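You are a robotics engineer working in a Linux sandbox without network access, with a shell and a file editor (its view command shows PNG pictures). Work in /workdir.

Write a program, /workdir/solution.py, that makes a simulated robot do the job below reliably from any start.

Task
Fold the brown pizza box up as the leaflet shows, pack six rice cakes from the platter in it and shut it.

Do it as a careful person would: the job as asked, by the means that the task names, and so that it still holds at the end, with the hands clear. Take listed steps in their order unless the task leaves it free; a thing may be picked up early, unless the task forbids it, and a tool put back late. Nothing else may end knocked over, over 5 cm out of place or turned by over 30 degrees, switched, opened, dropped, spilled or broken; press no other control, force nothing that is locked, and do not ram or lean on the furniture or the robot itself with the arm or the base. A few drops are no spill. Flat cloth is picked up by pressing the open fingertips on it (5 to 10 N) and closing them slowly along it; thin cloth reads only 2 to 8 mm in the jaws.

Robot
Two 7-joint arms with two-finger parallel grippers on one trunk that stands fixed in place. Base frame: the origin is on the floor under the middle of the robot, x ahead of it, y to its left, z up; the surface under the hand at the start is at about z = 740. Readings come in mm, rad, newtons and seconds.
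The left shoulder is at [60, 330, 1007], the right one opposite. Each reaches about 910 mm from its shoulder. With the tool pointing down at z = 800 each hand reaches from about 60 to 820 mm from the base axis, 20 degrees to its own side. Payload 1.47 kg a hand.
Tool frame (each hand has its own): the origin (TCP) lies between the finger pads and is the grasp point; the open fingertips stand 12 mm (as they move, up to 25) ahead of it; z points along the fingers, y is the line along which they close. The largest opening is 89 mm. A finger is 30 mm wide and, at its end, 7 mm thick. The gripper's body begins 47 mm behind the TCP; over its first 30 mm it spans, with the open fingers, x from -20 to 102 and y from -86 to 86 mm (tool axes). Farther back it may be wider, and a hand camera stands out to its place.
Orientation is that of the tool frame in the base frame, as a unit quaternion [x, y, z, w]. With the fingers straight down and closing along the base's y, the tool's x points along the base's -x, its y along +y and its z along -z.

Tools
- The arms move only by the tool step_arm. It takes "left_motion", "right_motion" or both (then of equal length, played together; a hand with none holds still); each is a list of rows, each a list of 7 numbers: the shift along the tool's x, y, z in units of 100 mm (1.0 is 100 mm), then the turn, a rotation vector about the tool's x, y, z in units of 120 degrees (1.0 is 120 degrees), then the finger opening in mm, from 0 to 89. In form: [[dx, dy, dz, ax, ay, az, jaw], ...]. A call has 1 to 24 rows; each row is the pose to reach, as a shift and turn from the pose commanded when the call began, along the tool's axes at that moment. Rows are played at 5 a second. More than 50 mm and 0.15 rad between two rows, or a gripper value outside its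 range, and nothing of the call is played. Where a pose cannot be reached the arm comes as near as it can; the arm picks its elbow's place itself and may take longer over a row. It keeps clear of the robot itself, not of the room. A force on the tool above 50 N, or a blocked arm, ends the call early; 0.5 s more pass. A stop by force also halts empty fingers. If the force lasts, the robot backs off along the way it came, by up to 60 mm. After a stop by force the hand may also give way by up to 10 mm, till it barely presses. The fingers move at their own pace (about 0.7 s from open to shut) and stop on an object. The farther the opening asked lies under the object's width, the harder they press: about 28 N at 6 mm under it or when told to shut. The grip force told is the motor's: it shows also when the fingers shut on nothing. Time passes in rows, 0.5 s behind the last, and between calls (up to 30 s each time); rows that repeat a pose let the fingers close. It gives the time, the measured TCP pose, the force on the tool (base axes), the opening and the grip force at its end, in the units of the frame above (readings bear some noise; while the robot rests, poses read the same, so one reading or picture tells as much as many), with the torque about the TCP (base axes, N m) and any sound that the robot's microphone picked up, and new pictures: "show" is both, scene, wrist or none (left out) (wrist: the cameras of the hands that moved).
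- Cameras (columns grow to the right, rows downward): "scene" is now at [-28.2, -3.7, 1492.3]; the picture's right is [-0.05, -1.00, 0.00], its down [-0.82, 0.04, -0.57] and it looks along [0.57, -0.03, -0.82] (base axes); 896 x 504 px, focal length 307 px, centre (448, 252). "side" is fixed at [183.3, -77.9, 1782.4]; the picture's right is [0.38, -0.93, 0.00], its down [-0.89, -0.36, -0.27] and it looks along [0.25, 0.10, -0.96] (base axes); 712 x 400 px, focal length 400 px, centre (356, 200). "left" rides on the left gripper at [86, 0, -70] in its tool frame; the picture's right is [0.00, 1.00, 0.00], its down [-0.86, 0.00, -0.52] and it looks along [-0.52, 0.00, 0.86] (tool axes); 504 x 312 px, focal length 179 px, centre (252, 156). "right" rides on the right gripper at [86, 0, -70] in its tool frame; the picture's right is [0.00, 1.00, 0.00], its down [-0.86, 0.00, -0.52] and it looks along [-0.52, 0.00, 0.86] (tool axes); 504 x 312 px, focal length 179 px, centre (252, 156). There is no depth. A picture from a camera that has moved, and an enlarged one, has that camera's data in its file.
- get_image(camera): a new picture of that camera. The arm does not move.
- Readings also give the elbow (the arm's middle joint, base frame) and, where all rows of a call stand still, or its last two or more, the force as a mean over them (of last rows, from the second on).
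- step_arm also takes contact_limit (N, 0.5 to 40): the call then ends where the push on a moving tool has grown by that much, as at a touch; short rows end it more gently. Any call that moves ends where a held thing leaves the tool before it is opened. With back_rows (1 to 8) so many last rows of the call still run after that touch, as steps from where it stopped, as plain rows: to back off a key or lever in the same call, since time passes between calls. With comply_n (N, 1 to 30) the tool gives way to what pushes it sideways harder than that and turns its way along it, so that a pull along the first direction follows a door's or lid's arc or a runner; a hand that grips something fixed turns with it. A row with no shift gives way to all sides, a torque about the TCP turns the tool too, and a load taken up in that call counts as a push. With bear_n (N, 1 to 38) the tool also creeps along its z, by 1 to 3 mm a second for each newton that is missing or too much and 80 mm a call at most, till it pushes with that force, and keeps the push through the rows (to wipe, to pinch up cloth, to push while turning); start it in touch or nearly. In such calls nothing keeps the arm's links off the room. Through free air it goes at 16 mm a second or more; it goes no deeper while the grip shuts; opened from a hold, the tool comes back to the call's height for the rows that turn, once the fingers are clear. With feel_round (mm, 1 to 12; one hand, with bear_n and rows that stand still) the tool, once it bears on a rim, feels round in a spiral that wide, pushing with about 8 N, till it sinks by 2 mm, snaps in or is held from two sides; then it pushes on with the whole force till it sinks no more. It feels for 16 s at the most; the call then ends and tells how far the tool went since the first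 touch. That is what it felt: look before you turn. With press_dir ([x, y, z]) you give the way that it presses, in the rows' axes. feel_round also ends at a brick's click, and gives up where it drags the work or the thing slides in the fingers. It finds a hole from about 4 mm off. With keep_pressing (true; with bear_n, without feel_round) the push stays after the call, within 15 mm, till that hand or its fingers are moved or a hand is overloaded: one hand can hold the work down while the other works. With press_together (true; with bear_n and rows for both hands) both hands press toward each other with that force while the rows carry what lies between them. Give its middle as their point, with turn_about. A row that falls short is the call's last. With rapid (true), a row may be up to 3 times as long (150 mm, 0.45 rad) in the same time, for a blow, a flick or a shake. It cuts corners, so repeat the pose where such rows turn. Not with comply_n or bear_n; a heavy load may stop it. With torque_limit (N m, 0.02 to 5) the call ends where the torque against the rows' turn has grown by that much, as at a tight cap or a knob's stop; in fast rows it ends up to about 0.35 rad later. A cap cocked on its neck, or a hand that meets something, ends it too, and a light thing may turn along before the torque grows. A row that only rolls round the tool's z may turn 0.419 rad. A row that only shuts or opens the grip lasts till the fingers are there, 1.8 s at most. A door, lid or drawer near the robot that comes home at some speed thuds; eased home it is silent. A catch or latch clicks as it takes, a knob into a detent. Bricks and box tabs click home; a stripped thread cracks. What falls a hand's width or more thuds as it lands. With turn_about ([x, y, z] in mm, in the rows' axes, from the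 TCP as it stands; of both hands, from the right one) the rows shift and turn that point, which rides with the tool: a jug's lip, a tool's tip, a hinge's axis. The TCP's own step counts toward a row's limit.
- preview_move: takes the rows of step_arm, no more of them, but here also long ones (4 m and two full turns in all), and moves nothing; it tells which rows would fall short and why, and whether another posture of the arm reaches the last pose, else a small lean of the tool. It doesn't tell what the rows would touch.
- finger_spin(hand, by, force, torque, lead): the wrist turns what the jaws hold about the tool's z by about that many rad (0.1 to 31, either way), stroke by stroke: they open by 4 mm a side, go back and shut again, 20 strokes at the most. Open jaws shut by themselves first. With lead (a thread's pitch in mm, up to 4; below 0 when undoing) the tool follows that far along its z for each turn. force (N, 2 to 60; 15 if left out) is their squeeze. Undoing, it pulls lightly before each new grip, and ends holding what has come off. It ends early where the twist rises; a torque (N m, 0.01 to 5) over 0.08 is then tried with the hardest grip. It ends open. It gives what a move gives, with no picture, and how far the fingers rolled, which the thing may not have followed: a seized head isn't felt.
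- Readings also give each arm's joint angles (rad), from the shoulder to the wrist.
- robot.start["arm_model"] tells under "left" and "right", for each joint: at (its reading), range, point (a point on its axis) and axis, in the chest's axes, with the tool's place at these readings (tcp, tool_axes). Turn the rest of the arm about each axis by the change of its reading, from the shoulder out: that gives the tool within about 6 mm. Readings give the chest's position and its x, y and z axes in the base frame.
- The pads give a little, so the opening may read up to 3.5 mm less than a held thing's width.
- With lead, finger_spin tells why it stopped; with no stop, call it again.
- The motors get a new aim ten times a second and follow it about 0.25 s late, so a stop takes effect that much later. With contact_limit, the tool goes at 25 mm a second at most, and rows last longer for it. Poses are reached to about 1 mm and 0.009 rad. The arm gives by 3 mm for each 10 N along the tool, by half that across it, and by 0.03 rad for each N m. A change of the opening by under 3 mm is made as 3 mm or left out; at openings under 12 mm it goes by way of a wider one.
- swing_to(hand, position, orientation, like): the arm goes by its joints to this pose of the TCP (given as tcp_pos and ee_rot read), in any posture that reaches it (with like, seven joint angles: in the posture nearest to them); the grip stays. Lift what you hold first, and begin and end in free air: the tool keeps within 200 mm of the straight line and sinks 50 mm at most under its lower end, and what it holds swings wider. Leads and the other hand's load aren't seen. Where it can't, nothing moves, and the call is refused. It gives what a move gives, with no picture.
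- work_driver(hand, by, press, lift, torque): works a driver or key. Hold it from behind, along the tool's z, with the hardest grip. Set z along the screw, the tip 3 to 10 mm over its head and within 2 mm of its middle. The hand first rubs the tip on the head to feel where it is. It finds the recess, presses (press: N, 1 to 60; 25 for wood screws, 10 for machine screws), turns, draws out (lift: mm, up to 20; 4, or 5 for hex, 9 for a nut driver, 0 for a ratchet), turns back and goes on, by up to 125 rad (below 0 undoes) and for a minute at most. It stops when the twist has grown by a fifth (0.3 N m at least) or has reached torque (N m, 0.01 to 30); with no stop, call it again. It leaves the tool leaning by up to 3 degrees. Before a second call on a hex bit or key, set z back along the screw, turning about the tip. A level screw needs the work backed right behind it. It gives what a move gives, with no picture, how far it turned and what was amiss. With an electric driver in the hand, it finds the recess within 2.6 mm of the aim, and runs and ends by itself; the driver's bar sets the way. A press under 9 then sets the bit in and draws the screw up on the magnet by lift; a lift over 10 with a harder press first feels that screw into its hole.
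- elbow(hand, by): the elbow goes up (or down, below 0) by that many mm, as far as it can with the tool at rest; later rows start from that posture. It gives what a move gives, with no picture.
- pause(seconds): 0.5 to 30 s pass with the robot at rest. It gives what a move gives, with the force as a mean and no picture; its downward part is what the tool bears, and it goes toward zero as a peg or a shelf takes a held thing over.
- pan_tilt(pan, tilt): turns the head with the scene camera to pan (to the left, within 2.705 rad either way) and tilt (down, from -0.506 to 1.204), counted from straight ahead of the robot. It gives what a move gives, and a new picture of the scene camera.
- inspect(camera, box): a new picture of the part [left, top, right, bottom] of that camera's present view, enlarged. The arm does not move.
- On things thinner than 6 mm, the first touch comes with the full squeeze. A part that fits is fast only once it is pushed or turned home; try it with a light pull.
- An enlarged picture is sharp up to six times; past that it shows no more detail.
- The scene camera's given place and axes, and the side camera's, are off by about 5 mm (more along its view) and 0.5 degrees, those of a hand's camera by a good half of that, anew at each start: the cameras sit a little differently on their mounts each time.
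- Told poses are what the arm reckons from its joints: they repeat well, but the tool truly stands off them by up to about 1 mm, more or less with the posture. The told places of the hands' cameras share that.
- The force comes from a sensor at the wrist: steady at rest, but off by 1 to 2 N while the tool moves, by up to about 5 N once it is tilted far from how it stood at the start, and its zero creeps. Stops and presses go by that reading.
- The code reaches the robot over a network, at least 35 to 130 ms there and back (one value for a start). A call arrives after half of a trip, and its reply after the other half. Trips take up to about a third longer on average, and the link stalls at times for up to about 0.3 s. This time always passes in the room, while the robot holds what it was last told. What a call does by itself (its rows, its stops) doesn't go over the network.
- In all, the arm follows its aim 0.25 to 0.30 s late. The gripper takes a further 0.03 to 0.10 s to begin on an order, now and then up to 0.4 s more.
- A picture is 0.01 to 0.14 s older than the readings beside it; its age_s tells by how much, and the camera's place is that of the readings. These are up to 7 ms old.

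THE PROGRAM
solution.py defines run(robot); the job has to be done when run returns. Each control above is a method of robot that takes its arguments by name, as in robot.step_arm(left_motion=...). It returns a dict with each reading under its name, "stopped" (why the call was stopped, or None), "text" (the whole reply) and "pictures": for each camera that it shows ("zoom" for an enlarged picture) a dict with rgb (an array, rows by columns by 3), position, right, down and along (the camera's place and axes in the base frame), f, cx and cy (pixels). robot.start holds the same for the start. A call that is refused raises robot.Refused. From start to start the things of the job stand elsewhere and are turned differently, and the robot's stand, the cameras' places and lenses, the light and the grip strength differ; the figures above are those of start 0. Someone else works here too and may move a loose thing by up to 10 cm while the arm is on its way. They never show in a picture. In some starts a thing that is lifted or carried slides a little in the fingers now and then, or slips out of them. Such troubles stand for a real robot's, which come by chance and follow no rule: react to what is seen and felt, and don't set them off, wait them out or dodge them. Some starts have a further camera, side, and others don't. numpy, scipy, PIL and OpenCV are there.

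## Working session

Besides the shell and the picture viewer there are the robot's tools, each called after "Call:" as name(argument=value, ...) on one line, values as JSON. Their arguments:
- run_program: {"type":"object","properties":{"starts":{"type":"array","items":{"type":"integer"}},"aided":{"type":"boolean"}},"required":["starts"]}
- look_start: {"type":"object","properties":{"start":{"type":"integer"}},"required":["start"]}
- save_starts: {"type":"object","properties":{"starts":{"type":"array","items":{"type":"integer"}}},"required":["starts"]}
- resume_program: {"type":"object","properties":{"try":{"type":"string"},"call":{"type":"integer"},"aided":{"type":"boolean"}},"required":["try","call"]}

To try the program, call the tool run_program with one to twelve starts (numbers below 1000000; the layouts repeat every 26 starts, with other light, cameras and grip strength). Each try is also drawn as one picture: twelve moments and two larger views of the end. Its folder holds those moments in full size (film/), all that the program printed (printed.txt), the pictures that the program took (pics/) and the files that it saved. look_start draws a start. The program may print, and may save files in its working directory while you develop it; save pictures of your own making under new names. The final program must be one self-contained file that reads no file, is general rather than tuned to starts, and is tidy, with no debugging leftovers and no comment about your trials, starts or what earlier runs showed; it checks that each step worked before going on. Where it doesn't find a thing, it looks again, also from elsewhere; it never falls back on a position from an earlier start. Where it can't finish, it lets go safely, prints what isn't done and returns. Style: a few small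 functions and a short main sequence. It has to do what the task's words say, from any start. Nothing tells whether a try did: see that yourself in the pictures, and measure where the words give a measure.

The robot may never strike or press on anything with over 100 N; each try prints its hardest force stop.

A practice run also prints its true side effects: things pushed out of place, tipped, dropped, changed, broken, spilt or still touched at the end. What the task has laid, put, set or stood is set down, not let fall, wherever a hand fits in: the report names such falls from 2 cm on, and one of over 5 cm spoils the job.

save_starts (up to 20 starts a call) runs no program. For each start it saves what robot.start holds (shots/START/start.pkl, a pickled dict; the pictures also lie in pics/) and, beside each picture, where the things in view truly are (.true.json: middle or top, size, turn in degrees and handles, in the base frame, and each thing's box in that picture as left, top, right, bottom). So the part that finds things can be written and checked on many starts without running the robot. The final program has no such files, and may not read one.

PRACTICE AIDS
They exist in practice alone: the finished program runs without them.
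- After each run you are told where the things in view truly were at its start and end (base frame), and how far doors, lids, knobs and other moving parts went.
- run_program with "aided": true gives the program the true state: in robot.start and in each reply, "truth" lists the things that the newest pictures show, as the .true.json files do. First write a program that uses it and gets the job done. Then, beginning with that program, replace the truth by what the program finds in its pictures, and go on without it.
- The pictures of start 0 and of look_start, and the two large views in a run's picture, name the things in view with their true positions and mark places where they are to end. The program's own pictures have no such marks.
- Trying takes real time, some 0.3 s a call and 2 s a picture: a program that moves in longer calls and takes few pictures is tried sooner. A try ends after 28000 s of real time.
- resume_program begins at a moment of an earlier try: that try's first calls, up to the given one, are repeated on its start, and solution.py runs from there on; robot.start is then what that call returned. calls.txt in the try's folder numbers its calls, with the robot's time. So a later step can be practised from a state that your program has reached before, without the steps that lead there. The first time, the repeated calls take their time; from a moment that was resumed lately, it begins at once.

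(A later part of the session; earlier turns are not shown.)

View /workdir/my/leaf.png

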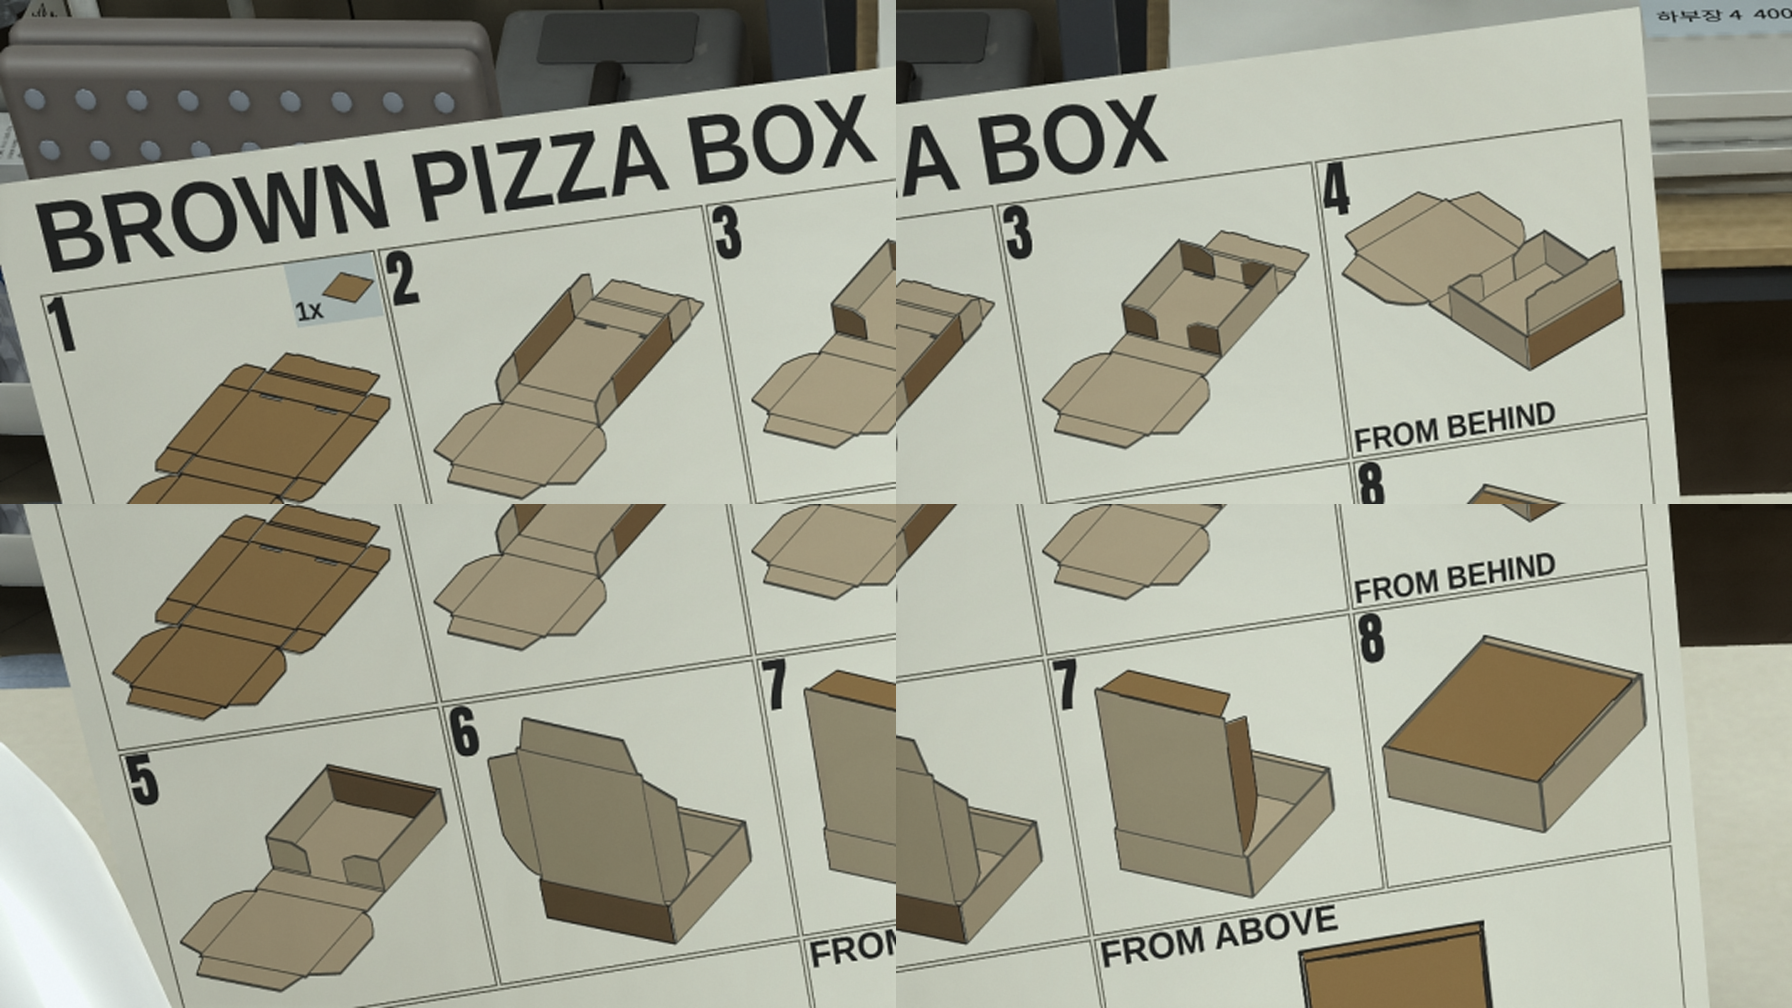

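Call:
run_program(starts=[210,222,234,237,239,241,243,245,249,251,253,257], aided=true)

```text
start 210: the program ran to its end; ended at 544 s after 311 calls; force stops 0; side effects: none; picture: runs/035_start210/film.png
truly, at the start (base frame, mm): brown pizza box middle [650.0, 116.0, 741.0], turned 0.0 degrees; rice cake middle [650.0, -168.0, 758.0], turned -94.0 degrees; brown pizza box inside top [650.0, 118.0, 743.0], turned 0.0 degrees; rice cake middle [725.0, -168.0, 758.0], turned -89.0 degrees; rice cake middle [575.0, -168.0, 758.0], turned -87.0 degrees; rice cake middle [575.0, -242.0, 758.0], turned -87.0 degrees; rice cake middle [650.0, -242.0, 758.0], turned -94.0 degrees; rice cake middle [725.0, -242.0, 758.0], turned -89.0 degrees; brown pizza box left side middle [538.0, 116.0, 741.0], turned to 0.0 degrees (shut 90.0, open 0.0); brown pizza box left front ear middle [538.0, -1.0, 741.0], turned to -0.0 degrees (shut 90.0, open 0.0); brown pizza box left back ear middle [539.0, 233.0, 741.0], turned to 0.0 degrees (shut 90.0, open 0.0); brown pizza box front wall middle [650.0, 0.0, 741.0], turned to -0.0 degrees (shut 90.0, open 0.0); brown pizza box back wall middle [650.0, 233.0, 741.0], turned to -0.0 degrees (shut 90.0, open 0.0); brown pizza box wall top middle [650.0, -29.0, 741.0], turned to -0.0 degrees (shut 90.0, open 0.0); brown pizza box inner wall middle [650.0, -57.0, 741.0], turned to 0.0 degrees (shut 90.0, open 0.0); brown pizza box left lid wing middle [548.0, 348.0, 741.0], turned to 0.0 degrees (shut 90.0, open 0.0)
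truly, at the end (base frame, mm): brown pizza box middle [550.0, -6.0, 741.0], turned 1.0 degrees; rice cake middle [500.0, 33.0, 757.0], turned -89.0 degrees; brown pizza box inside top [550.0, -4.0, 743.0], turned 1.0 degrees; rice cake middle [501.0, -37.0, 757.0], turned -89.0 degrees; rice cake middle [548.0, 33.0, 757.0], turned -89.0 degrees; rice cake middle [550.0, -37.0, 757.0], turned -89.0 degrees; rice cake middle [598.0, 34.0, 757.0], turned -89.0 degrees; rice cake middle [599.0, -37.0, 757.0], turned -89.0 degrees; brown pizza box wall top middle [551.0, -95.0, 792.0], turned to 83.5 degrees (shut 90.0, open 0.0); brown pizza box lid flap middle [551.0, -87.0, 771.0], turned to 85.9 degrees (shut 90.0, open 0.0); brown pizza box front wall middle [551.0, -98.0, 767.0], turned to 89.5 degrees (shut 90.0, open 0.0); brown pizza box inner wall middle [551.0, -91.0, 768.0], turned to 96.9 degrees (shut 90.0, open 0.0); brown pizza box right front ear middle [609.0, -94.0, 767.0], turned to 89.6 degrees (shut 90.0, open 0.0); brown pizza box left front ear middle [494.0, -95.0, 767.0], turned to 89.6 degrees (shut 90.0, open 0.0); brown pizza box lid middle [550.0, 1.0, 792.0], turned to 92.4 degrees (shut 90.0, open 0.0); brown pizza box right lid wing middle [632.0, -1.0, 772.0], turned to 91.5 degrees (shut 90.0, open 0.0)
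truly, parts that move: brown pizza box left side turns from 90 (shut) to 0 (open) degrees: 0 at the start, 0 to 146.5 on the way, 88.8 at the end; brown pizza box left front ear turns from 90 (shut) to 0 (open) degrees: -0 at the start, -27.9 to 169.8 on the way, 89.6 at the end; brown pizza box left back ear turns from 90 (shut) to 0 (open) degrees: 0 at the start, -27.9 to 171.4 on the way, 91.6 at the end; brown pizza box front wall turns from 90 (shut) to 0 (open) degrees: -0 at the start, -0 to 90.7 on the way, 89.5 at the end; brown pizza box back wall turns from 90 (shut) to 0 (open) degrees: -0 at the start, -0.1 to 90.5 on the way, 87.5 at the end; brown pizza box wall top turns from 90 (shut) to 0 (open) degrees: -0 at the start, -0 to 98.1 on the way, 83.5 at the end; brown pizza box inner wall turns from 90 (shut) to 0 (open) degrees: 0 at the start, -0.4 to 107.8 on the way, 96.9 at the end; brown pizza box left lid wing turns from 90 (shut) to 0 (open) degrees: 0 at the start, 0 to 169.2 on the way, 92.9 at the end

start 222: the program ran to its end; ended at 552 s after 309 calls; force stops 0; side effects: none; picture: runs/035_start222/film.png
truly, at the start (base frame, mm): brown pizza box middle [600.0, 116.0, 741.0], turned 0.0 degrees; rice cake middle [600.0, -242.0, 758.0], turned -94.0 degrees; brown pizza box inside top [600.0, 118.0, 743.0], turned 0.0 degrees; rice cake middle [675.0, -242.0, 758.0], turned -89.0 degrees; rice cake middle [675.0, -168.0, 758.0], turned -89.0 degrees; rice cake middle [525.0, -242.0, 758.0], turned -87.0 degrees; rice cake middle [525.0, -168.0, 758.0], turned -87.0 degrees; rice cake middle [600.0, -168.0, 758.0], turned -94.0 degrees; brown pizza box left side middle [488.0, 116.0, 741.0], turned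 to 0.0 degrees (shut 90.0, open 0.0); brown pizza box left back ear middle [489.0, 233.0, 741.0], turned to 0.0 degrees (shut 90.0, open 0.0); brown pizza box left front ear middle [488.0, -1.0, 741.0], turned to -0.0 degrees (shut 90.0, open 0.0); platter middle [600.0, -205.0, 746.0], turned -90.0 degrees; brown pizza box back wall middle [600.0, 233.0, 741.0], turned to -0.0 degrees (shut 90.0, open 0.0); brown pizza box front wall middle [600.0, 0.0, 741.0], turned to -0.0 degrees (shut 90.0, open 0.0); brown pizza box left lid wing middle [498.0, 348.0, 741.0], turned to 0.0 degrees (shut 90.0, open 0.0); brown pizza box wall top middle [600.0, -29.0, 741.0], turned to -0.0 degrees (shut 90.0, open 0.0)
truly, at the end (base frame, mm): brown pizza box middle [500.0, -3.0, 741.0], turned 0.0 degrees; rice cake middle [451.0, 36.0, 757.0], turned -90.0 degrees; brown pizza box inside top [500.0, -1.0, 743.0], turned 0.0 degrees; rice cake middle [452.0, -33.0, 757.0], turned -90.0 degrees; rice cake middle [501.0, 36.0, 757.0], turned -90.0 degrees; rice cake middle [500.0, -34.0, 757.0], turned -90.0 degrees; rice cake middle [550.0, 36.0, 757.0], turned -90.0 degrees; rice cake middle [549.0, -33.0, 757.0], turned -90.0 degrees; brown pizza box wall top middle [500.0, -92.0, 792.0], turned to 83.6 degrees (shut 90.0, open 0.0); brown pizza box lid flap middle [500.0, -85.0, 771.0], turned to 88.8 degrees (shut 90.0, open 0.0); brown pizza box front wall middle [500.0, -95.0, 767.0], turned to 89.5 degrees (shut 90.0, open 0.0); brown pizza box inner wall middle [500.0, -88.0, 768.0], turned to 96.9 degrees (shut 90.0, open 0.0); brown pizza box right front ear middle [558.0, -92.0, 767.0], turned to 89.6 degrees (shut 90.0, open 0.0); brown pizza box left front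 ear middle [443.0, -92.0, 767.0], turned to 89.6 degrees (shut 90.0, open 0.0); brown pizza box lid middle [500.0, 2.0, 792.0], turned to 90.0 degrees (shut 90.0, open 0.0); brown pizza box right lid wing middle [581.0, -2.0, 772.0], turned to 93.9 degrees (shut 90.0, open 0.0)
truly, parts that move: brown pizza box left side turns from 90 (shut) to 0 (open) degrees: 0 at the start, 0 to 146.2 on the way, 88.8 at the end; brown pizza box left back ear turns from 90 (shut) to 0 (open) degrees: 0 at the start, -27.9 to 171.2 on the way, 89.5 at the end; brown pizza box left front ear turns from 90 (shut) to 0 (open) degrees: -0 at the start, -27.9 to 171.6 on the way, 89.6 at the end; brown pizza box back wall turns from 90 (shut) to 0 (open) degrees: -0 at the start, -0 to 90.5 on the way, 89.9 at the end; brown pizza box front wall turns from 90 (shut) to 0 (open) degrees: -0 at the start, -0 to 90.7 on the way, 89.5 at the end; brown pizza box left lid wing turns from 90 (shut) to 0 (open) degrees: 0 at the start, 0 to 171.4 on the way, 94.8 at the end; brown pizza box wall top turns from 90 (shut) to 0 (open) degrees: -0 at the start, -0 to 98.1 on the way, 83.6 at the end; brown pizza box lid turns from 90 (shut) to 0 (open) degrees: 0 at the start, -1.7 to 90 on the way, 90 at the end

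start 234: the program ran to its end; ended at 602 s after 354 calls; force stops 1, the hardest at 50 N; side effects: none; picture: runs/035_start234/film.png
truly, at the start (base frame, mm): brown pizza box middle [463.0, 117.0, 741.0], turned 0.0 degrees; rice cake middle [500.0, -242.0, 758.0], turned -94.0 degrees; brown pizza box inside top [463.0, 118.0, 743.0], turned 0.0 degrees; rice cake middle [500.0, -168.0, 758.0], turned -94.0 degrees; rice cake middle [575.0, -168.0, 758.0], turned -89.0 degrees; rice cake middle [425.0, -242.0, 758.0], turned -87.0 degrees; rice cake middle [575.0, -242.0, 758.0], turned -89.0 degrees; rice cake middle [425.0, -168.0, 758.0], turned -87.0 degrees; platter middle [500.0, -205.0, 746.0], turned -90.0 degrees; brown pizza box left side middle [352.0, 117.0, 741.0], turned to 0.0 degrees (shut 90.0, open 0.0); brown pizza box left front ear middle [352.0, -1.0, 741.0], turned to -0.0 degrees (shut 90.0, open 0.0); brown pizza box front wall middle [463.0, 0.0, 741.0], turned to -0.0 degrees (shut 90.0, open 0.0); brown pizza box wall top middle [463.0, -29.0, 741.0], turned to -0.0 degrees (shut 90.0, open 0.0); brown pizza box inner wall middle [463.0, -56.0, 741.0], turned to 0.0 degrees (shut 90.0, open 0.0); brown pizza box left back ear middle [352.0, 233.0, 741.0], turned to 0.0 degrees (shut 90.0, open 0.0); brown pizza box back wall middle [463.0, 233.0, 741.0], turned to -0.0 degrees (shut 90.0, open 0.0)
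truly, at the end (base frame, mm): brown pizza box middle [402.0, -10.0, 741.0], turned 0.0 degrees; rice cake middle [354.0, 28.0, 757.0], turned -90.0 degrees; brown pizza box inside top [402.0, -8.0, 743.0], turned 0.0 degrees; rice cake middle [356.0, -43.0, 757.0], turned -90.0 degrees; rice cake middle [404.0, 27.0, 757.0], turned -90.0 degrees; rice cake middle [402.0, -42.0, 757.0], turned -90.0 degrees; rice cake middle [451.0, 27.0, 757.0], turned -90.0 degrees; rice cake middle [452.0, -43.0, 757.0], turned -90.0 degrees; brown pizza box wall top middle [402.0, -98.0, 792.0], turned to 87.1 degrees (shut 90.0, open 0.0); brown pizza box lid flap middle [402.0, -91.0, 771.0], turned to 87.0 degrees (shut 90.0, open 0.0); brown pizza box front wall middle [402.0, -102.0, 767.0], turned to 89.5 degrees (shut 90.0, open 0.0); brown pizza box inner wall middle [402.0, -95.0, 767.0], turned to 93.4 degrees (shut 90.0, open 0.0); brown pizza box right front ear middle [460.0, -98.0, 767.0], turned to 89.6 degrees (shut 90.0, open 0.0); brown pizza box left front ear middle [345.0, -98.0, 767.0], turned to 89.6 degrees (shut 90.0, open 0.0); brown pizza box lid middle [402.0, -4.0, 791.0], turned to 91.5 degrees (shut 90.0, open 0.0); brown pizza box right lid wing middle [483.0, -7.0, 772.0], turned to 92.6 degrees (shut 90.0, open 0.0)
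truly, parts that move: brown pizza box left side turns from 90 (shut) to 0 (open) degrees: 0 at the start, 0 to 146.6 on the way, 88.8 at the end; brown pizza box left front ear turns from 90 (shut) to 0 (open) degrees: -0 at the start, -27.9 to 170.7 on the way, 89.6 at the end; brown pizza box front wall turns from 90 (shut) to 0 (open) degrees: -0 at the start, -0 to 90.6 on the way, 89.5 at the end; brown pizza box wall top turns from 90 (shut) to 0 (open) degrees: -0 at the start, -0 to 98.1 on the way, 87.1 at the end; brown pizza box inner wall turns from 90 (shut) to 0 (open) degrees: 0 at the start, 0 to 109.9 on the way, 93.4 at the end; brown pizza box left back ear turns from 90 (shut) to 0 (open) degrees: 0 at the start, -27.9 to 170.1 on the way, 91.4 at the end; brown pizza box back wall turns from 90 (shut) to 0 (open) degrees: -0 at the start, -0.2 to 90.5 on the way, 88.5 at the end; brown pizza box lid turns from 90 (shut) to 0 (open) degrees: 0 at the start, -1.6 to 91.5 on the way, 91.5 at the end

start 237: the program ran to its end; ended at 526 s after 310 calls; force stops 0; side effects: none; picture: runs/035_start237/film.png
truly, at the start (base frame, mm): brown pizza box middle [600.0, 116.0, 741.0], turned 0.0 degrees; rice cake middle [675.0, -168.0, 758.0], turned -89.0 degrees; brown pizza box inside top [600.0, 118.0, 743.0], turned 0.0 degrees; rice cake middle [525.0, -242.0, 758.0], turned -87.0 degrees; rice cake middle [525.0, -168.0, 758.0], turned -87.0 degrees; rice cake middle [600.0, -242.0, 758.0], turned -94.0 degrees; rice cake middle [600.0, -168.0, 758.0], turned -94.0 degrees; rice cake middle [675.0, -242.0, 758.0], turned -89.0 degrees; brown pizza box left side middle [488.0, 116.0, 741.0], turned to 0.0 degrees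 (shut 90.0, open 0.0); brown pizza box left back ear middle [489.0, 233.0, 741.0], turned to 0.0 degrees (shut 90.0, open 0.0); brown pizza box left front ear middle [488.0, -1.0, 741.0], turned to -0.0 degrees (shut 90.0, open 0.0); brown pizza box back wall middle [600.0, 233.0, 741.0], turned to -0.0 degrees (shut 90.0, open 0.0); brown pizza box front wall middle [600.0, 0.0, 741.0], turned to -0.0 degrees (shut 90.0, open 0.0); brown pizza box wall top middle [600.0, -29.0, 741.0], turned to -0.0 degrees (shut 90.0, open 0.0); brown pizza box inner wall middle [600.0, -57.0, 741.0], turned to 0.0 degrees (shut 90.0, open 0.0); brown pizza box left lid wing middle [498.0, 348.0, 741.0], turned to 0.0 degrees (shut 90.0, open 0.0)
truly, at the end (base frame, mm): brown pizza box middle [501.0, -6.0, 741.0], turned 0.0 degrees; rice cake middle [453.0, 33.0, 757.0], turned -90.0 degrees; brown pizza box inside top [501.0, -4.0, 743.0], turned 0.0 degrees; rice cake middle [451.0, -36.0, 757.0], turned -90.0 degrees; rice cake middle [500.0, 32.0, 757.0], turned -90.0 degrees; rice cake middle [501.0, -36.0, 757.0], turned -90.0 degrees; rice cake middle [550.0, 32.0, 757.0], turned -90.0 degrees; rice cake middle [548.0, -37.0, 757.0], turned -90.0 degrees; brown pizza box wall top middle [501.0, -95.0, 792.0], turned to 83.9 degrees (shut 90.0, open 0.0); brown pizza box lid flap middle [501.0, -87.0, 771.0], turned to 85.9 degrees (shut 90.0, open 0.0); brown pizza box front wall middle [501.0, -98.0, 767.0], turned to 89.5 degrees (shut 90.0, open 0.0); brown pizza box inner wall middle [501.0, -91.0, 768.0], turned to 96.6 degrees (shut 90.0, open 0.0); brown pizza box right front ear middle [559.0, -95.0, 767.0], turned to 89.6 degrees (shut 90.0, open 0.0); brown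 pizza box left front ear middle [444.0, -94.0, 767.0], turned to 89.6 degrees (shut 90.0, open 0.0); brown pizza box lid middle [501.0, 1.0, 792.0], turned to 92.4 degrees (shut 90.0, open 0.0); brown pizza box right lid wing middle [583.0, -3.0, 772.0], turned to 92.2 degrees (shut 90.0, open 0.0)
truly, parts that move: brown pizza box left side turns from 90 (shut) to 0 (open) degrees: 0 at the start, 0 to 146.5 on the way, 88.9 at the end; brown pizza box left back ear turns from 90 (shut) to 0 (open) degrees: 0 at the start, -27.9 to 172 on the way, 89.5 at the end; brown pizza box left front ear turns from 90 (shut) to 0 (open) degrees: -0 at the start, -27.9 to 171.7 on the way, 89.6 at the end; brown pizza box back wall turns from 90 (shut) to 0 (open) degrees: -0 at the start, -0.1 to 90.5 on the way, 87.5 at the end; brown pizza box front wall turns from 90 (shut) to 0 (open) degrees: -0 at the start, -0 to 90.6 on the way, 89.5 at the end; brown pizza box wall top turns from 90 (shut) to 0 (open) degrees: -0 at the start, -0 to 98.1 on the way, 83.9 at the end; brown pizza box inner wall turns from 90 (shut) to 0 (open) degrees: 0 at the start, 0 to 108 on the way, 96.6 at the end; brown pizza box left lid wing turns from 90 (shut) to 0 (open) degrees: 0 at the start, 0 to 168.8 on the way, 92.3 at the end

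start 239: the program ran to its end; ended at 531 s after 314 calls; force stops 0; side effects: none; picture: runs/035_start239/film.png
truly, at the start (base frame, mm): brown pizza box middle [600.0, 116.0, 741.0], turned 0.0 degrees; rice cake middle [600.0, -168.0, 758.0], turned -94.0 degrees; brown pizza box inside top [600.0, 118.0, 743.0], turned 0.0 degrees; rice cake middle [675.0, -168.0, 758.0], turned -89.0 degrees; rice cake middle [525.0, -168.0, 758.0], turned -87.0 degrees; rice cake middle [600.0, -242.0, 758.0], turned -94.0 degrees; rice cake middle [675.0, -242.0, 758.0], turned -89.0 degrees; rice cake middle [525.0, -242.0, 758.0], turned -87.0 degrees; platter middle [600.0, -205.0, 746.0], turned -90.0 degrees; brown pizza box left side middle [488.0, 116.0, 741.0], turned to 0.0 degrees (shut 90.0, open 0.0); brown pizza box left back ear middle [489.0, 233.0, 741.0], turned to 0.0 degrees (shut 90.0, open 0.0); brown pizza box left front ear middle [488.0, -1.0, 741.0], turned to -0.0 degrees (shut 90.0, open 0.0); brown pizza box back wall middle [600.0, 233.0, 741.0], turned to -0.0 degrees (shut 90.0, open 0.0); brown pizza box inner wall middle [600.0, -57.0, 741.0], turned to 0.0 degrees (shut 90.0, open 0.0); brown pizza box left lid wing middle [498.0, 348.0, 741.0], turned to 0.0 degrees (shut 90.0, open 0.0); brown pizza box front wall middle [600.0, 0.0, 741.0], turned to -0.0 degrees (shut 90.0, open 0.0)
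truly, at the end (base frame, mm): brown pizza box middle [501.0, -1.0, 741.0], turned 0.0 degrees; rice cake middle [452.0, 38.0, 757.0], turned -90.0 degrees; brown pizza box inside top [501.0, 1.0, 743.0], turned 0.0 degrees; rice cake middle [451.0, -30.0, 757.0], turned -90.0 degrees; rice cake middle [499.0, 39.0, 757.0], turned -90.0 degrees; rice cake middle [500.0, -31.0, 757.0], turned -90.0 degrees; rice cake middle [549.0, 39.0, 757.0], turned -90.0 degrees; rice cake middle [549.0, -31.0, 757.0], turned -90.0 degrees; brown pizza box wall top middle [501.0, -90.0, 792.0], turned to 83.4 degrees (shut 90.0, open 0.0); brown pizza box lid flap middle [501.0, -82.0, 771.0], turned to 85.9 degrees (shut 90.0, open 0.0); brown pizza box front wall middle [501.0, -93.0, 767.0], turned to 89.5 degrees (shut 90.0, open 0.0); brown pizza box inner wall middle [501.0, -86.0, 768.0], turned to 97.1 degrees (shut 90.0, open 0.0); brown pizza box right front ear middle [559.0, -89.0, 767.0], turned to 89.6 degrees (shut 90.0, open 0.0); brown pizza box left front ear middle [444.0, -90.0, 767.0], turned to 89.6 degrees (shut 90.0, open 0.0); brown pizza box lid middle [501.0, 6.0, 792.0], turned to 92.4 degrees (shut 90.0, open 0.0); brown pizza box right lid wing middle [582.0, 3.0, 772.0], turned to 92.7 degrees (shut 90.0, open 0.0)
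truly, parts that move: brown pizza box left side turns from 90 (shut) to 0 (open) degrees: 0 at the start, 0 to 145.9 on the way, 88.8 at the end; brown pizza box left back ear turns from 90 (shut) to 0 (open) degrees: 0 at the start, -27.2 to 172 on the way, 89.2 at the end; brown pizza box left front ear turns from 90 (shut) to 0 (open) degrees: -0 at the start, -27.2 to 171.7 on the way, 89.6 at the end; brown pizza box back wall turns from 90 (shut) to 0 (open) degrees: -0 at the start, -0.1 to 90.5 on the way, 87.5 at the end; brown pizza box inner wall turns from 90 (shut) to 0 (open) degrees: 0 at the start, 0 to 109.3 on the way, 97.1 at the end; brown pizza box left lid wing turns from 90 (shut) to 0 (open) degrees: 0 at the start, 0 to 171.5 on the way, 93.8 at the end; brown pizza box front wall turns from 90 (shut) to 0 (open) degrees: -0 at the start, -0 to 90.7 on the way, 89.5 at the end; brown pizza box lid turns from 90 (shut) to 0 (open) degrees: 0 at the start, -1.7 to 92.4 on the way, 92.4 at the end

start 241: the program ran to its end; ended at 588 s after 338 calls; force stops 0; side effects: none; picture: runs/035_start241/film.png
truly, at the start (base frame, mm): brown pizza box middle [500.0, 116.0, 741.0], turned 0.0 degrees; rice cake middle [425.0, -168.0, 758.0], turned -87.0 degrees; brown pizza box inside top [500.0, 118.0, 743.0], turned 0.0 degrees; rice cake middle [575.0, -168.0, 758.0], turned -89.0 degrees; rice cake middle [500.0, -168.0, 758.0], turned -94.0 degrees; rice cake middle [575.0, -242.0, 758.0], turned -89.0 degrees; rice cake middle [425.0, -242.0, 758.0], turned -87.0 degrees; rice cake middle [500.0, -242.0, 758.0], turned -94.0 degrees; platter middle [500.0, -205.0, 746.0], turned -90.0 degrees; brown pizza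 box left side middle [388.0, 116.0, 741.0], turned to 0.0 degrees (shut 90.0, open 0.0); brown pizza box left front ear middle [388.0, -1.0, 741.0], turned to -0.0 degrees (shut 90.0, open 0.0); brown pizza box inner wall middle [500.0, -57.0, 741.0], turned to 0.0 degrees (shut 90.0, open 0.0); brown pizza box front wall middle [500.0, 0.0, 741.0], turned to -0.0 degrees (shut 90.0, open 0.0); brown pizza box wall top middle [500.0, -29.0, 741.0], turned to -0.0 degrees (shut 90.0, open 0.0); brown pizza box left back ear middle [389.0, 233.0, 741.0], turned to 0.0 degrees (shut 90.0, open 0.0); brown pizza box back wall middle [500.0, 233.0, 741.0], turned to -0.0 degrees (shut 90.0, open 0.0)
truly, at the end (base frame, mm): brown pizza box middle [404.0, -7.0, 741.0], turned 0.0 degrees; rice cake middle [356.0, 31.0, 757.0], turned -90.0 degrees; brown pizza box inside top [404.0, -5.0, 743.0], turned 0.0 degrees; rice cake middle [356.0, -38.0, 757.0], turned -90.0 degrees; rice cake middle [405.0, 31.0, 757.0], turned -90.0 degrees; rice cake middle [404.0, -38.0, 757.0], turned -90.0 degrees; rice cake middle [453.0, 31.0, 757.0], turned -90.0 degrees; rice cake middle [454.0, -38.0, 757.0], turned -90.0 degrees; brown pizza box wall top middle [404.0, -95.0, 792.0], turned to 85.9 degrees (shut 90.0, open 0.0); brown pizza box lid flap middle [404.0, -87.0, 771.0], turned to 85.9 degrees (shut 90.0, open 0.0); brown pizza box front wall middle [404.0, -99.0, 767.0], turned to 89.5 degrees (shut 90.0, open 0.0); brown pizza box inner wall middle [404.0, -92.0, 767.0], turned to 94.6 degrees (shut 90.0, open 0.0); brown pizza box right front ear middle [461.0, -95.0, 767.0], turned to 89.6 degrees (shut 90.0, open 0.0); brown pizza box left front ear middle [346.0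, -95.0, 767.0], turned to 89.6 degrees (shut 90.0, open 0.0); brown pizza box lid middle [404.0, 0.0, 792.0], turned to 92.4 degrees (shut 90.0, open 0.0); brown pizza box right lid wing middle [485.0, -3.0, 772.0], turned to 92.6 degrees (shut 90.0, open 0.0)
truly, parts that move: brown pizza box left side turns from 90 (shut) to 0 (open) degrees: 0 at the start, 0 to 146.3 on the way, 88.9 at the end; brown pizza box left front ear turns from 90 (shut) to 0 (open) degrees: -0 at the start, -27.9 to 170.1 on the way, 89.6 at the end; brown pizza box inner wall turns from 90 (shut) to 0 (open) degrees: 0 at the start, 0 to 107.2 on the way, 94.6 at the end; brown pizza box front wall turns from 90 (shut) to 0 (open) degrees: -0 at the start, -0 to 90.7 on the way, 89.5 at the end; brown pizza box wall top turns from 90 (shut) to 0 (open) degrees: -0 at the start, -0 to 98.2 on the way, 85.9 at the end; brown pizza box left back ear turns from 90 (shut) to 0 (open) degrees: 0 at the start, -27.9 to 170.4 on the way, 88.8 at the end; brown pizza box back wall turns from 90 (shut) to 0 (open) degrees: -0 at the start, -0.2 to 90.5 on the way, 87.5 at the end; brown pizza box lid turns from 90 (shut) to 0 (open) degrees: 0 at the start, -1.7 to 92.5 on the way, 92.4 at the end

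start 243: the program ran to its end; ended at 578 s after 340 calls; force stops 0; side effects: none; picture: runs/035_start243/film.png
truly, at the start (base frame, mm): brown pizza box middle [500.0, 116.0, 741.0], turned 0.0 degrees; rice cake middle [500.0, -242.0, 758.0], turned -94.0 degrees; brown pizza box inside top [500.0, 118.0, 743.0], turned 0.0 degrees; rice cake middle [575.0, -168.0, 758.0], turned -89.0 degrees; rice cake middle [500.0, -168.0, 758.0], turned -94.0 degrees; rice cake middle [575.0, -242.0, 758.0], turned -89.0 degrees; rice cake middle [425.0, -168.0, 758.0], turned -87.0 degrees; rice cake middle [425.0, -242.0, 758.0], turned -87.0 degrees; brown pizza box left side middle [388.0, 116.0, 741.0], turned to 0.0 degrees (shut 90.0, open 0.0); brown pizza box front wall middle [500.0, 0.0, 741.0], turned to -0.0 degrees (shut 90.0, open 0.0); brown pizza box back wall middle [500.0, 233.0, 741.0], turned to -0.0 degrees (shut 90.0, open 0.0); brown pizza box left front ear middle [388.0, -1.0, 741.0], turned to -0.0 degrees (shut 90.0, open 0.0); brown pizza box left back ear middle [389.0, 233.0, 741.0], turned to 0.0 degrees (shut 90.0, open 0.0); brown pizza box wall top middle [500.0, -29.0, 741.0], turned to -0.0 degrees (shut 90.0, open 0.0); brown pizza box right side middle [612.0, 116.0, 741.0], turned to 0.0 degrees (shut 90.0, open 0.0); brown pizza box inner wall middle [500.0, -57.0, 741.0], turned to 0.0 degrees (shut 90.0, open 0.0)
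truly, at the end (base frame, mm): brown pizza box middle [401.0, -8.0, 741.0], turned 0.0 degrees; rice cake middle [352.0, 31.0, 757.0], turned -89.0 degrees; brown pizza box inside top [401.0, -6.0, 743.0], turned 0.0 degrees; rice cake middle [353.0, -39.0, 757.0], turned -89.0 degrees; rice cake middle [401.0, 31.0, 757.0], turned -90.0 degrees; rice cake middle [402.0, -38.0, 757.0], turned -89.0 degrees; rice cake middle [451.0, 31.0, 757.0], turned -90.0 degrees; rice cake middle [452.0, -38.0, 757.0], turned -90.0 degrees; brown pizza box wall top middle [401.0, -96.0, 792.0], turned to 86.1 degrees (shut 90.0, open 0.0); brown pizza box lid flap middle [401.0, -88.0, 771.0], turned to 85.9 degrees (shut 90.0, open 0.0); brown pizza box front wall middle [401.0, -100.0, 767.0], turned to 89.5 degrees (shut 90.0, open 0.0); brown pizza box inner wall middle [401.0, -93.0, 767.0], turned to 94.4 degrees (shut 90.0, open 0.0); brown pizza box right front ear middle [459.0, -96.0, 767.0], turned to 89.6 degrees (shut 90.0, open 0.0); brown pizza box left front ear middle [344.0, -96.0, 767.0], turned to 89.6 degrees (shut 90.0, open 0.0); brown pizza box lid middle [401.0, -1.0, 792.0], turned to 92.5 degrees (shut 90.0, open 0.0); brown pizza box right lid wing middle [482.0, -4.0, 772.0], turned to 92.7 degrees (shut 90.0, open 0.0)
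truly, parts that move: brown pizza box left side turns from 90 (shut) to 0 (open) degrees: 0 at the start, 0 to 146.1 on the way, 88.9 at the end; brown pizza box front wall turns from 90 (shut) to 0 (open) degrees: -0 at the start, -0 to 90.7 on the way, 89.5 at the end; brown pizza box back wall turns from 90 (shut) to 0 (open) degrees: -0 at the start, -0.1 to 90.5 on the way, 87.5 at the end; brown pizza box left front ear turns from 90 (shut) to 0 (open) degrees: -0 at the start, -27.7 to 169.8 on the way, 89.6 at the end; brown pizza box left back ear turns from 90 (shut) to 0 (open) degrees: 0 at the start, -27.7 to 172 on the way, 89.6 at the end; brown pizza box wall top turns from 90 (shut) to 0 (open) degrees: -0 at the start, -0 to 98.3 on the way, 86.1 at the end; brown pizza box right side turns from 90 (shut) to 0 (open) degrees: 0 at the start, -0.1 to 146.8 on the way, 88.9 at the end; brown pizza box inner wall turns from 90 (shut) to 0 (open) degrees: 0 at the start, 0 to 107.8 on the way, 94.4 at the end

start 245: the program ran to its end; ended at 617 s after 367 calls; force stops 0; side effects: none; picture: runs/035_start245/film.png
truly, at the start (base frame, mm): brown pizza box middle [500.0, 66.0, 741.0], turned 0.0 degrees; rice cake middle [425.0, -292.0, 758.0], turned -87.0 degrees; brown pizza box inside top [500.0, 68.0, 743.0], turned 0.0 degrees; rice cake middle [575.0, -292.0, 758.0], turned -89.0 degrees; rice cake middle [500.0, -292.0, 758.0], turned -94.0 degrees; rice cake middle [425.0, -218.0, 758.0], turned -87.0 degrees; rice cake middle [500.0, -218.0, 758.0], turned -94.0 degrees; rice cake middle [575.0, -218.0, 758.0], turned -89.0 degrees; brown pizza box front wall middle [500.0, -50.0, 741.0], turned to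 -0.0 degrees (shut 90.0, open 0.0); brown pizza box left side middle [388.0, 66.0, 741.0], turned to 0.0 degrees (shut 90.0, open 0.0); brown pizza box left front ear middle [388.0, -51.0, 741.0], turned to -0.0 degrees (shut 90.0, open 0.0); brown pizza box wall top middle [500.0, -79.0, 741.0], turned to -0.0 degrees (shut 90.0, open 0.0); brown pizza box inner wall middle [500.0, -107.0, 741.0], turned to 0.0 degrees (shut 90.0, open 0.0); brown pizza box right side middle [612.0, 66.0, 741.0], turned to 0.0 degrees (shut 90.0, open 0.0); brown pizza box right front ear middle [612.0, -51.0, 741.0], turned to -0.0 degrees (shut 90.0, open 0.0); brown pizza box back wall middle [500.0, 183.0, 741.0], turned to -0.0 degrees (shut 90.0, open 0.0)
truly, at the end (base frame, mm): brown pizza box middle [403.0, -29.0, 741.0], turned 0.0 degrees; rice cake middle [354.0, 10.0, 757.0], turned -90.0 degrees; brown pizza box inside top [403.0, -27.0, 743.0], turned 0.0 degrees; rice cake middle [355.0, -59.0, 757.0], turned -90.0 degrees; rice cake middle [403.0, 10.0, 757.0], turned -90.0 degrees; rice cake middle [451.0, 10.0, 757.0], turned -90.0 degrees; rice cake middle [453.0, -59.0, 757.0], turned -90.0 degrees; rice cake middle [403.0, -60.0, 757.0], turned 180.0 degrees; brown pizza box wall top middle [403.0, -117.0, 792.0], turned to 87.1 degrees (shut 90.0, open 0.0); brown pizza box lid flap middle [403.0, -111.0, 771.0], turned to 88.6 degrees (shut 90.0, open 0.0); brown pizza box front wall middle [403.0, -121.0, 767.0], turned to 89.5 degrees (shut 90.0, open 0.0); brown pizza box inner wall middle [403.0, -114.0, 767.0], turned to 93.4 degrees (shut 90.0, open 0.0); brown pizza box right front ear middle [461.0, -117.0, 767.0], turned to 89.6 degrees (shut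 90.0, open 0.0); brown pizza box left front ear middle [346.0, -117.0, 767.0], turned to 89.6 degrees (shut 90.0, open 0.0); brown pizza box lid middle [403.0, -24.0, 791.0], turned to 90.2 degrees (shut 90.0, open 0.0); brown pizza box right lid wing middle [484.0, -27.0, 772.0], turned to 92.1 degrees (shut 90.0, open 0.0)
truly, parts that move: brown pizza box front wall turns from 90 (shut) to 0 (open) degrees: -0 at the start, -0 to 90.5 on the way, 89.5 at the end; brown pizza box left side turns from 90 (shut) to 0 (open) degrees: 0 at the start, 0 to 148.8 on the way, 88.8 at the end; brown pizza box left front ear turns from 90 (shut) to 0 (open) degrees: -0 at the start, -36.8 to 170.5 on the way, 89.6 at the end; brown pizza box wall top turns from 90 (shut) to 0 (open) degrees: -0 at the start, -0 to 98.2 on the way, 87.1 at the end; brown pizza box inner wall turns from 90 (shut) to 0 (open) degrees: 0 at the start, 0 to 109.8 on the way, 93.4 at the end; brown pizza box right side turns from 90 (shut) to 0 (open) degrees: 0 at the start, 0 to 146.7 on the way, 88.8 at the end; brown pizza box right front ear turns from 90 (shut) to 0 (open) degrees: -0 at the start, -27.9 to 170.8 on the way, 89.6 at the end; brown pizza box back wall turns from 90 (shut) to 0 (open) degrees: -0 at the start, -0.1 to 90.5 on the way, 89.9 at the end

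start 249: the program ran to its end; ended at 534 s after 309 calls; force stops 0; side effects: none; picture: runs/035_start249/film.png
truly, at the start (base frame, mm): brown pizza box middle [600.0, 116.0, 741.0], turned 0.0 degrees; rice cake middle [525.0, -242.0, 758.0], turned -87.0 degrees; brown pizza box inside top [600.0, 118.0, 743.0], turned 0.0 degrees; rice cake middle [675.0, -168.0, 758.0], turned -89.0 degrees; rice cake middle [675.0, -242.0, 758.0], turned -89.0 degrees; rice cake middle [600.0, -242.0, 758.0], turned -94.0 degrees; rice cake middle [525.0, -168.0, 758.0], turned -87.0 degrees; rice cake middle [600.0, -168.0, 758.0], turned -94.0 degrees; brown pizza box left side middle [488.0, 116.0, 741.0], turned to 0.0 degrees (shut 90.0, open 0.0); brown pizza box left front ear middle [488.0, -1.0, 741.0], turned to -0.0 degrees (shut 90.0, open 0.0); brown pizza box left back ear middle [489.0, 233.0, 741.0], turned to 0.0 degrees (shut 90.0, open 0.0); platter middle [600.0, -205.0, 746.0], turned -90.0 degrees; brown pizza box front wall middle [600.0, 0.0, 741.0], turned to -0.0 degrees (shut 90.0, open 0.0); brown pizza box back wall middle [600.0, 233.0, 741.0], turned to -0.0 degrees (shut 90.0, open 0.0); brown pizza box wall top middle [600.0, -29.0, 741.0], turned to -0.0 degrees (shut 90.0, open 0.0); brown pizza box inner wall middle [600.0, -57.0, 741.0], turned to 0.0 degrees (shut 90.0, open 0.0)
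truly, at the end (base frame, mm): brown pizza box middle [501.0, -3.0, 741.0], turned 0.0 degrees; rice cake middle [453.0, 36.0, 757.0], turned -90.0 degrees; rice cake middle [453.0, -34.0, 757.0], turned -90.0 degrees; rice cake middle [501.0, 36.0, 757.0], turned -90.0 degrees; rice cake middle [501.0, -34.0, 757.0], turned -90.0 degrees; rice cake middle [551.0, 36.0, 757.0], turned -90.0 degrees; rice cake middle [551.0, -33.0, 757.0], turned -90.0 degrees; brown pizza box wall top middle [501.0, -92.0, 792.0], turned to 84.7 degrees (shut 90.0, open 0.0); brown pizza box lid flap middle [501.0, -84.0, 771.0], turned to 85.9 degrees (shut 90.0, open 0.0); brown pizza box front wall middle [501.0, -95.0, 767.0], turned to 89.5 degrees (shut 90.0, open 0.0); brown pizza box inner wall middle [501.0, -89.0, 767.0], turned to 95.7 degrees (shut 90.0, open 0.0); brown pizza box right front ear middle [559.0, -92.0, 767.0], turned to 89.6 degrees (shut 90.0, open 0.0); brown pizza box left front ear middle [444.0, -92.0, 767.0], turned to 89.6 degrees (shut 90.0, open 0.0); brown pizza box lid middle [501.0, 4.0, 792.0], turned to 92.4 degrees (shut 90.0, open 0.0); brown pizza box right lid wing middle [583.0, 0.0, 772.0], turned to 92.0 degrees (shut 90.0, open 0.0); brown pizza box right side middle [588.0, -3.0, 767.0], turned to 89.2 degrees (shut 90.0, open 0.0)
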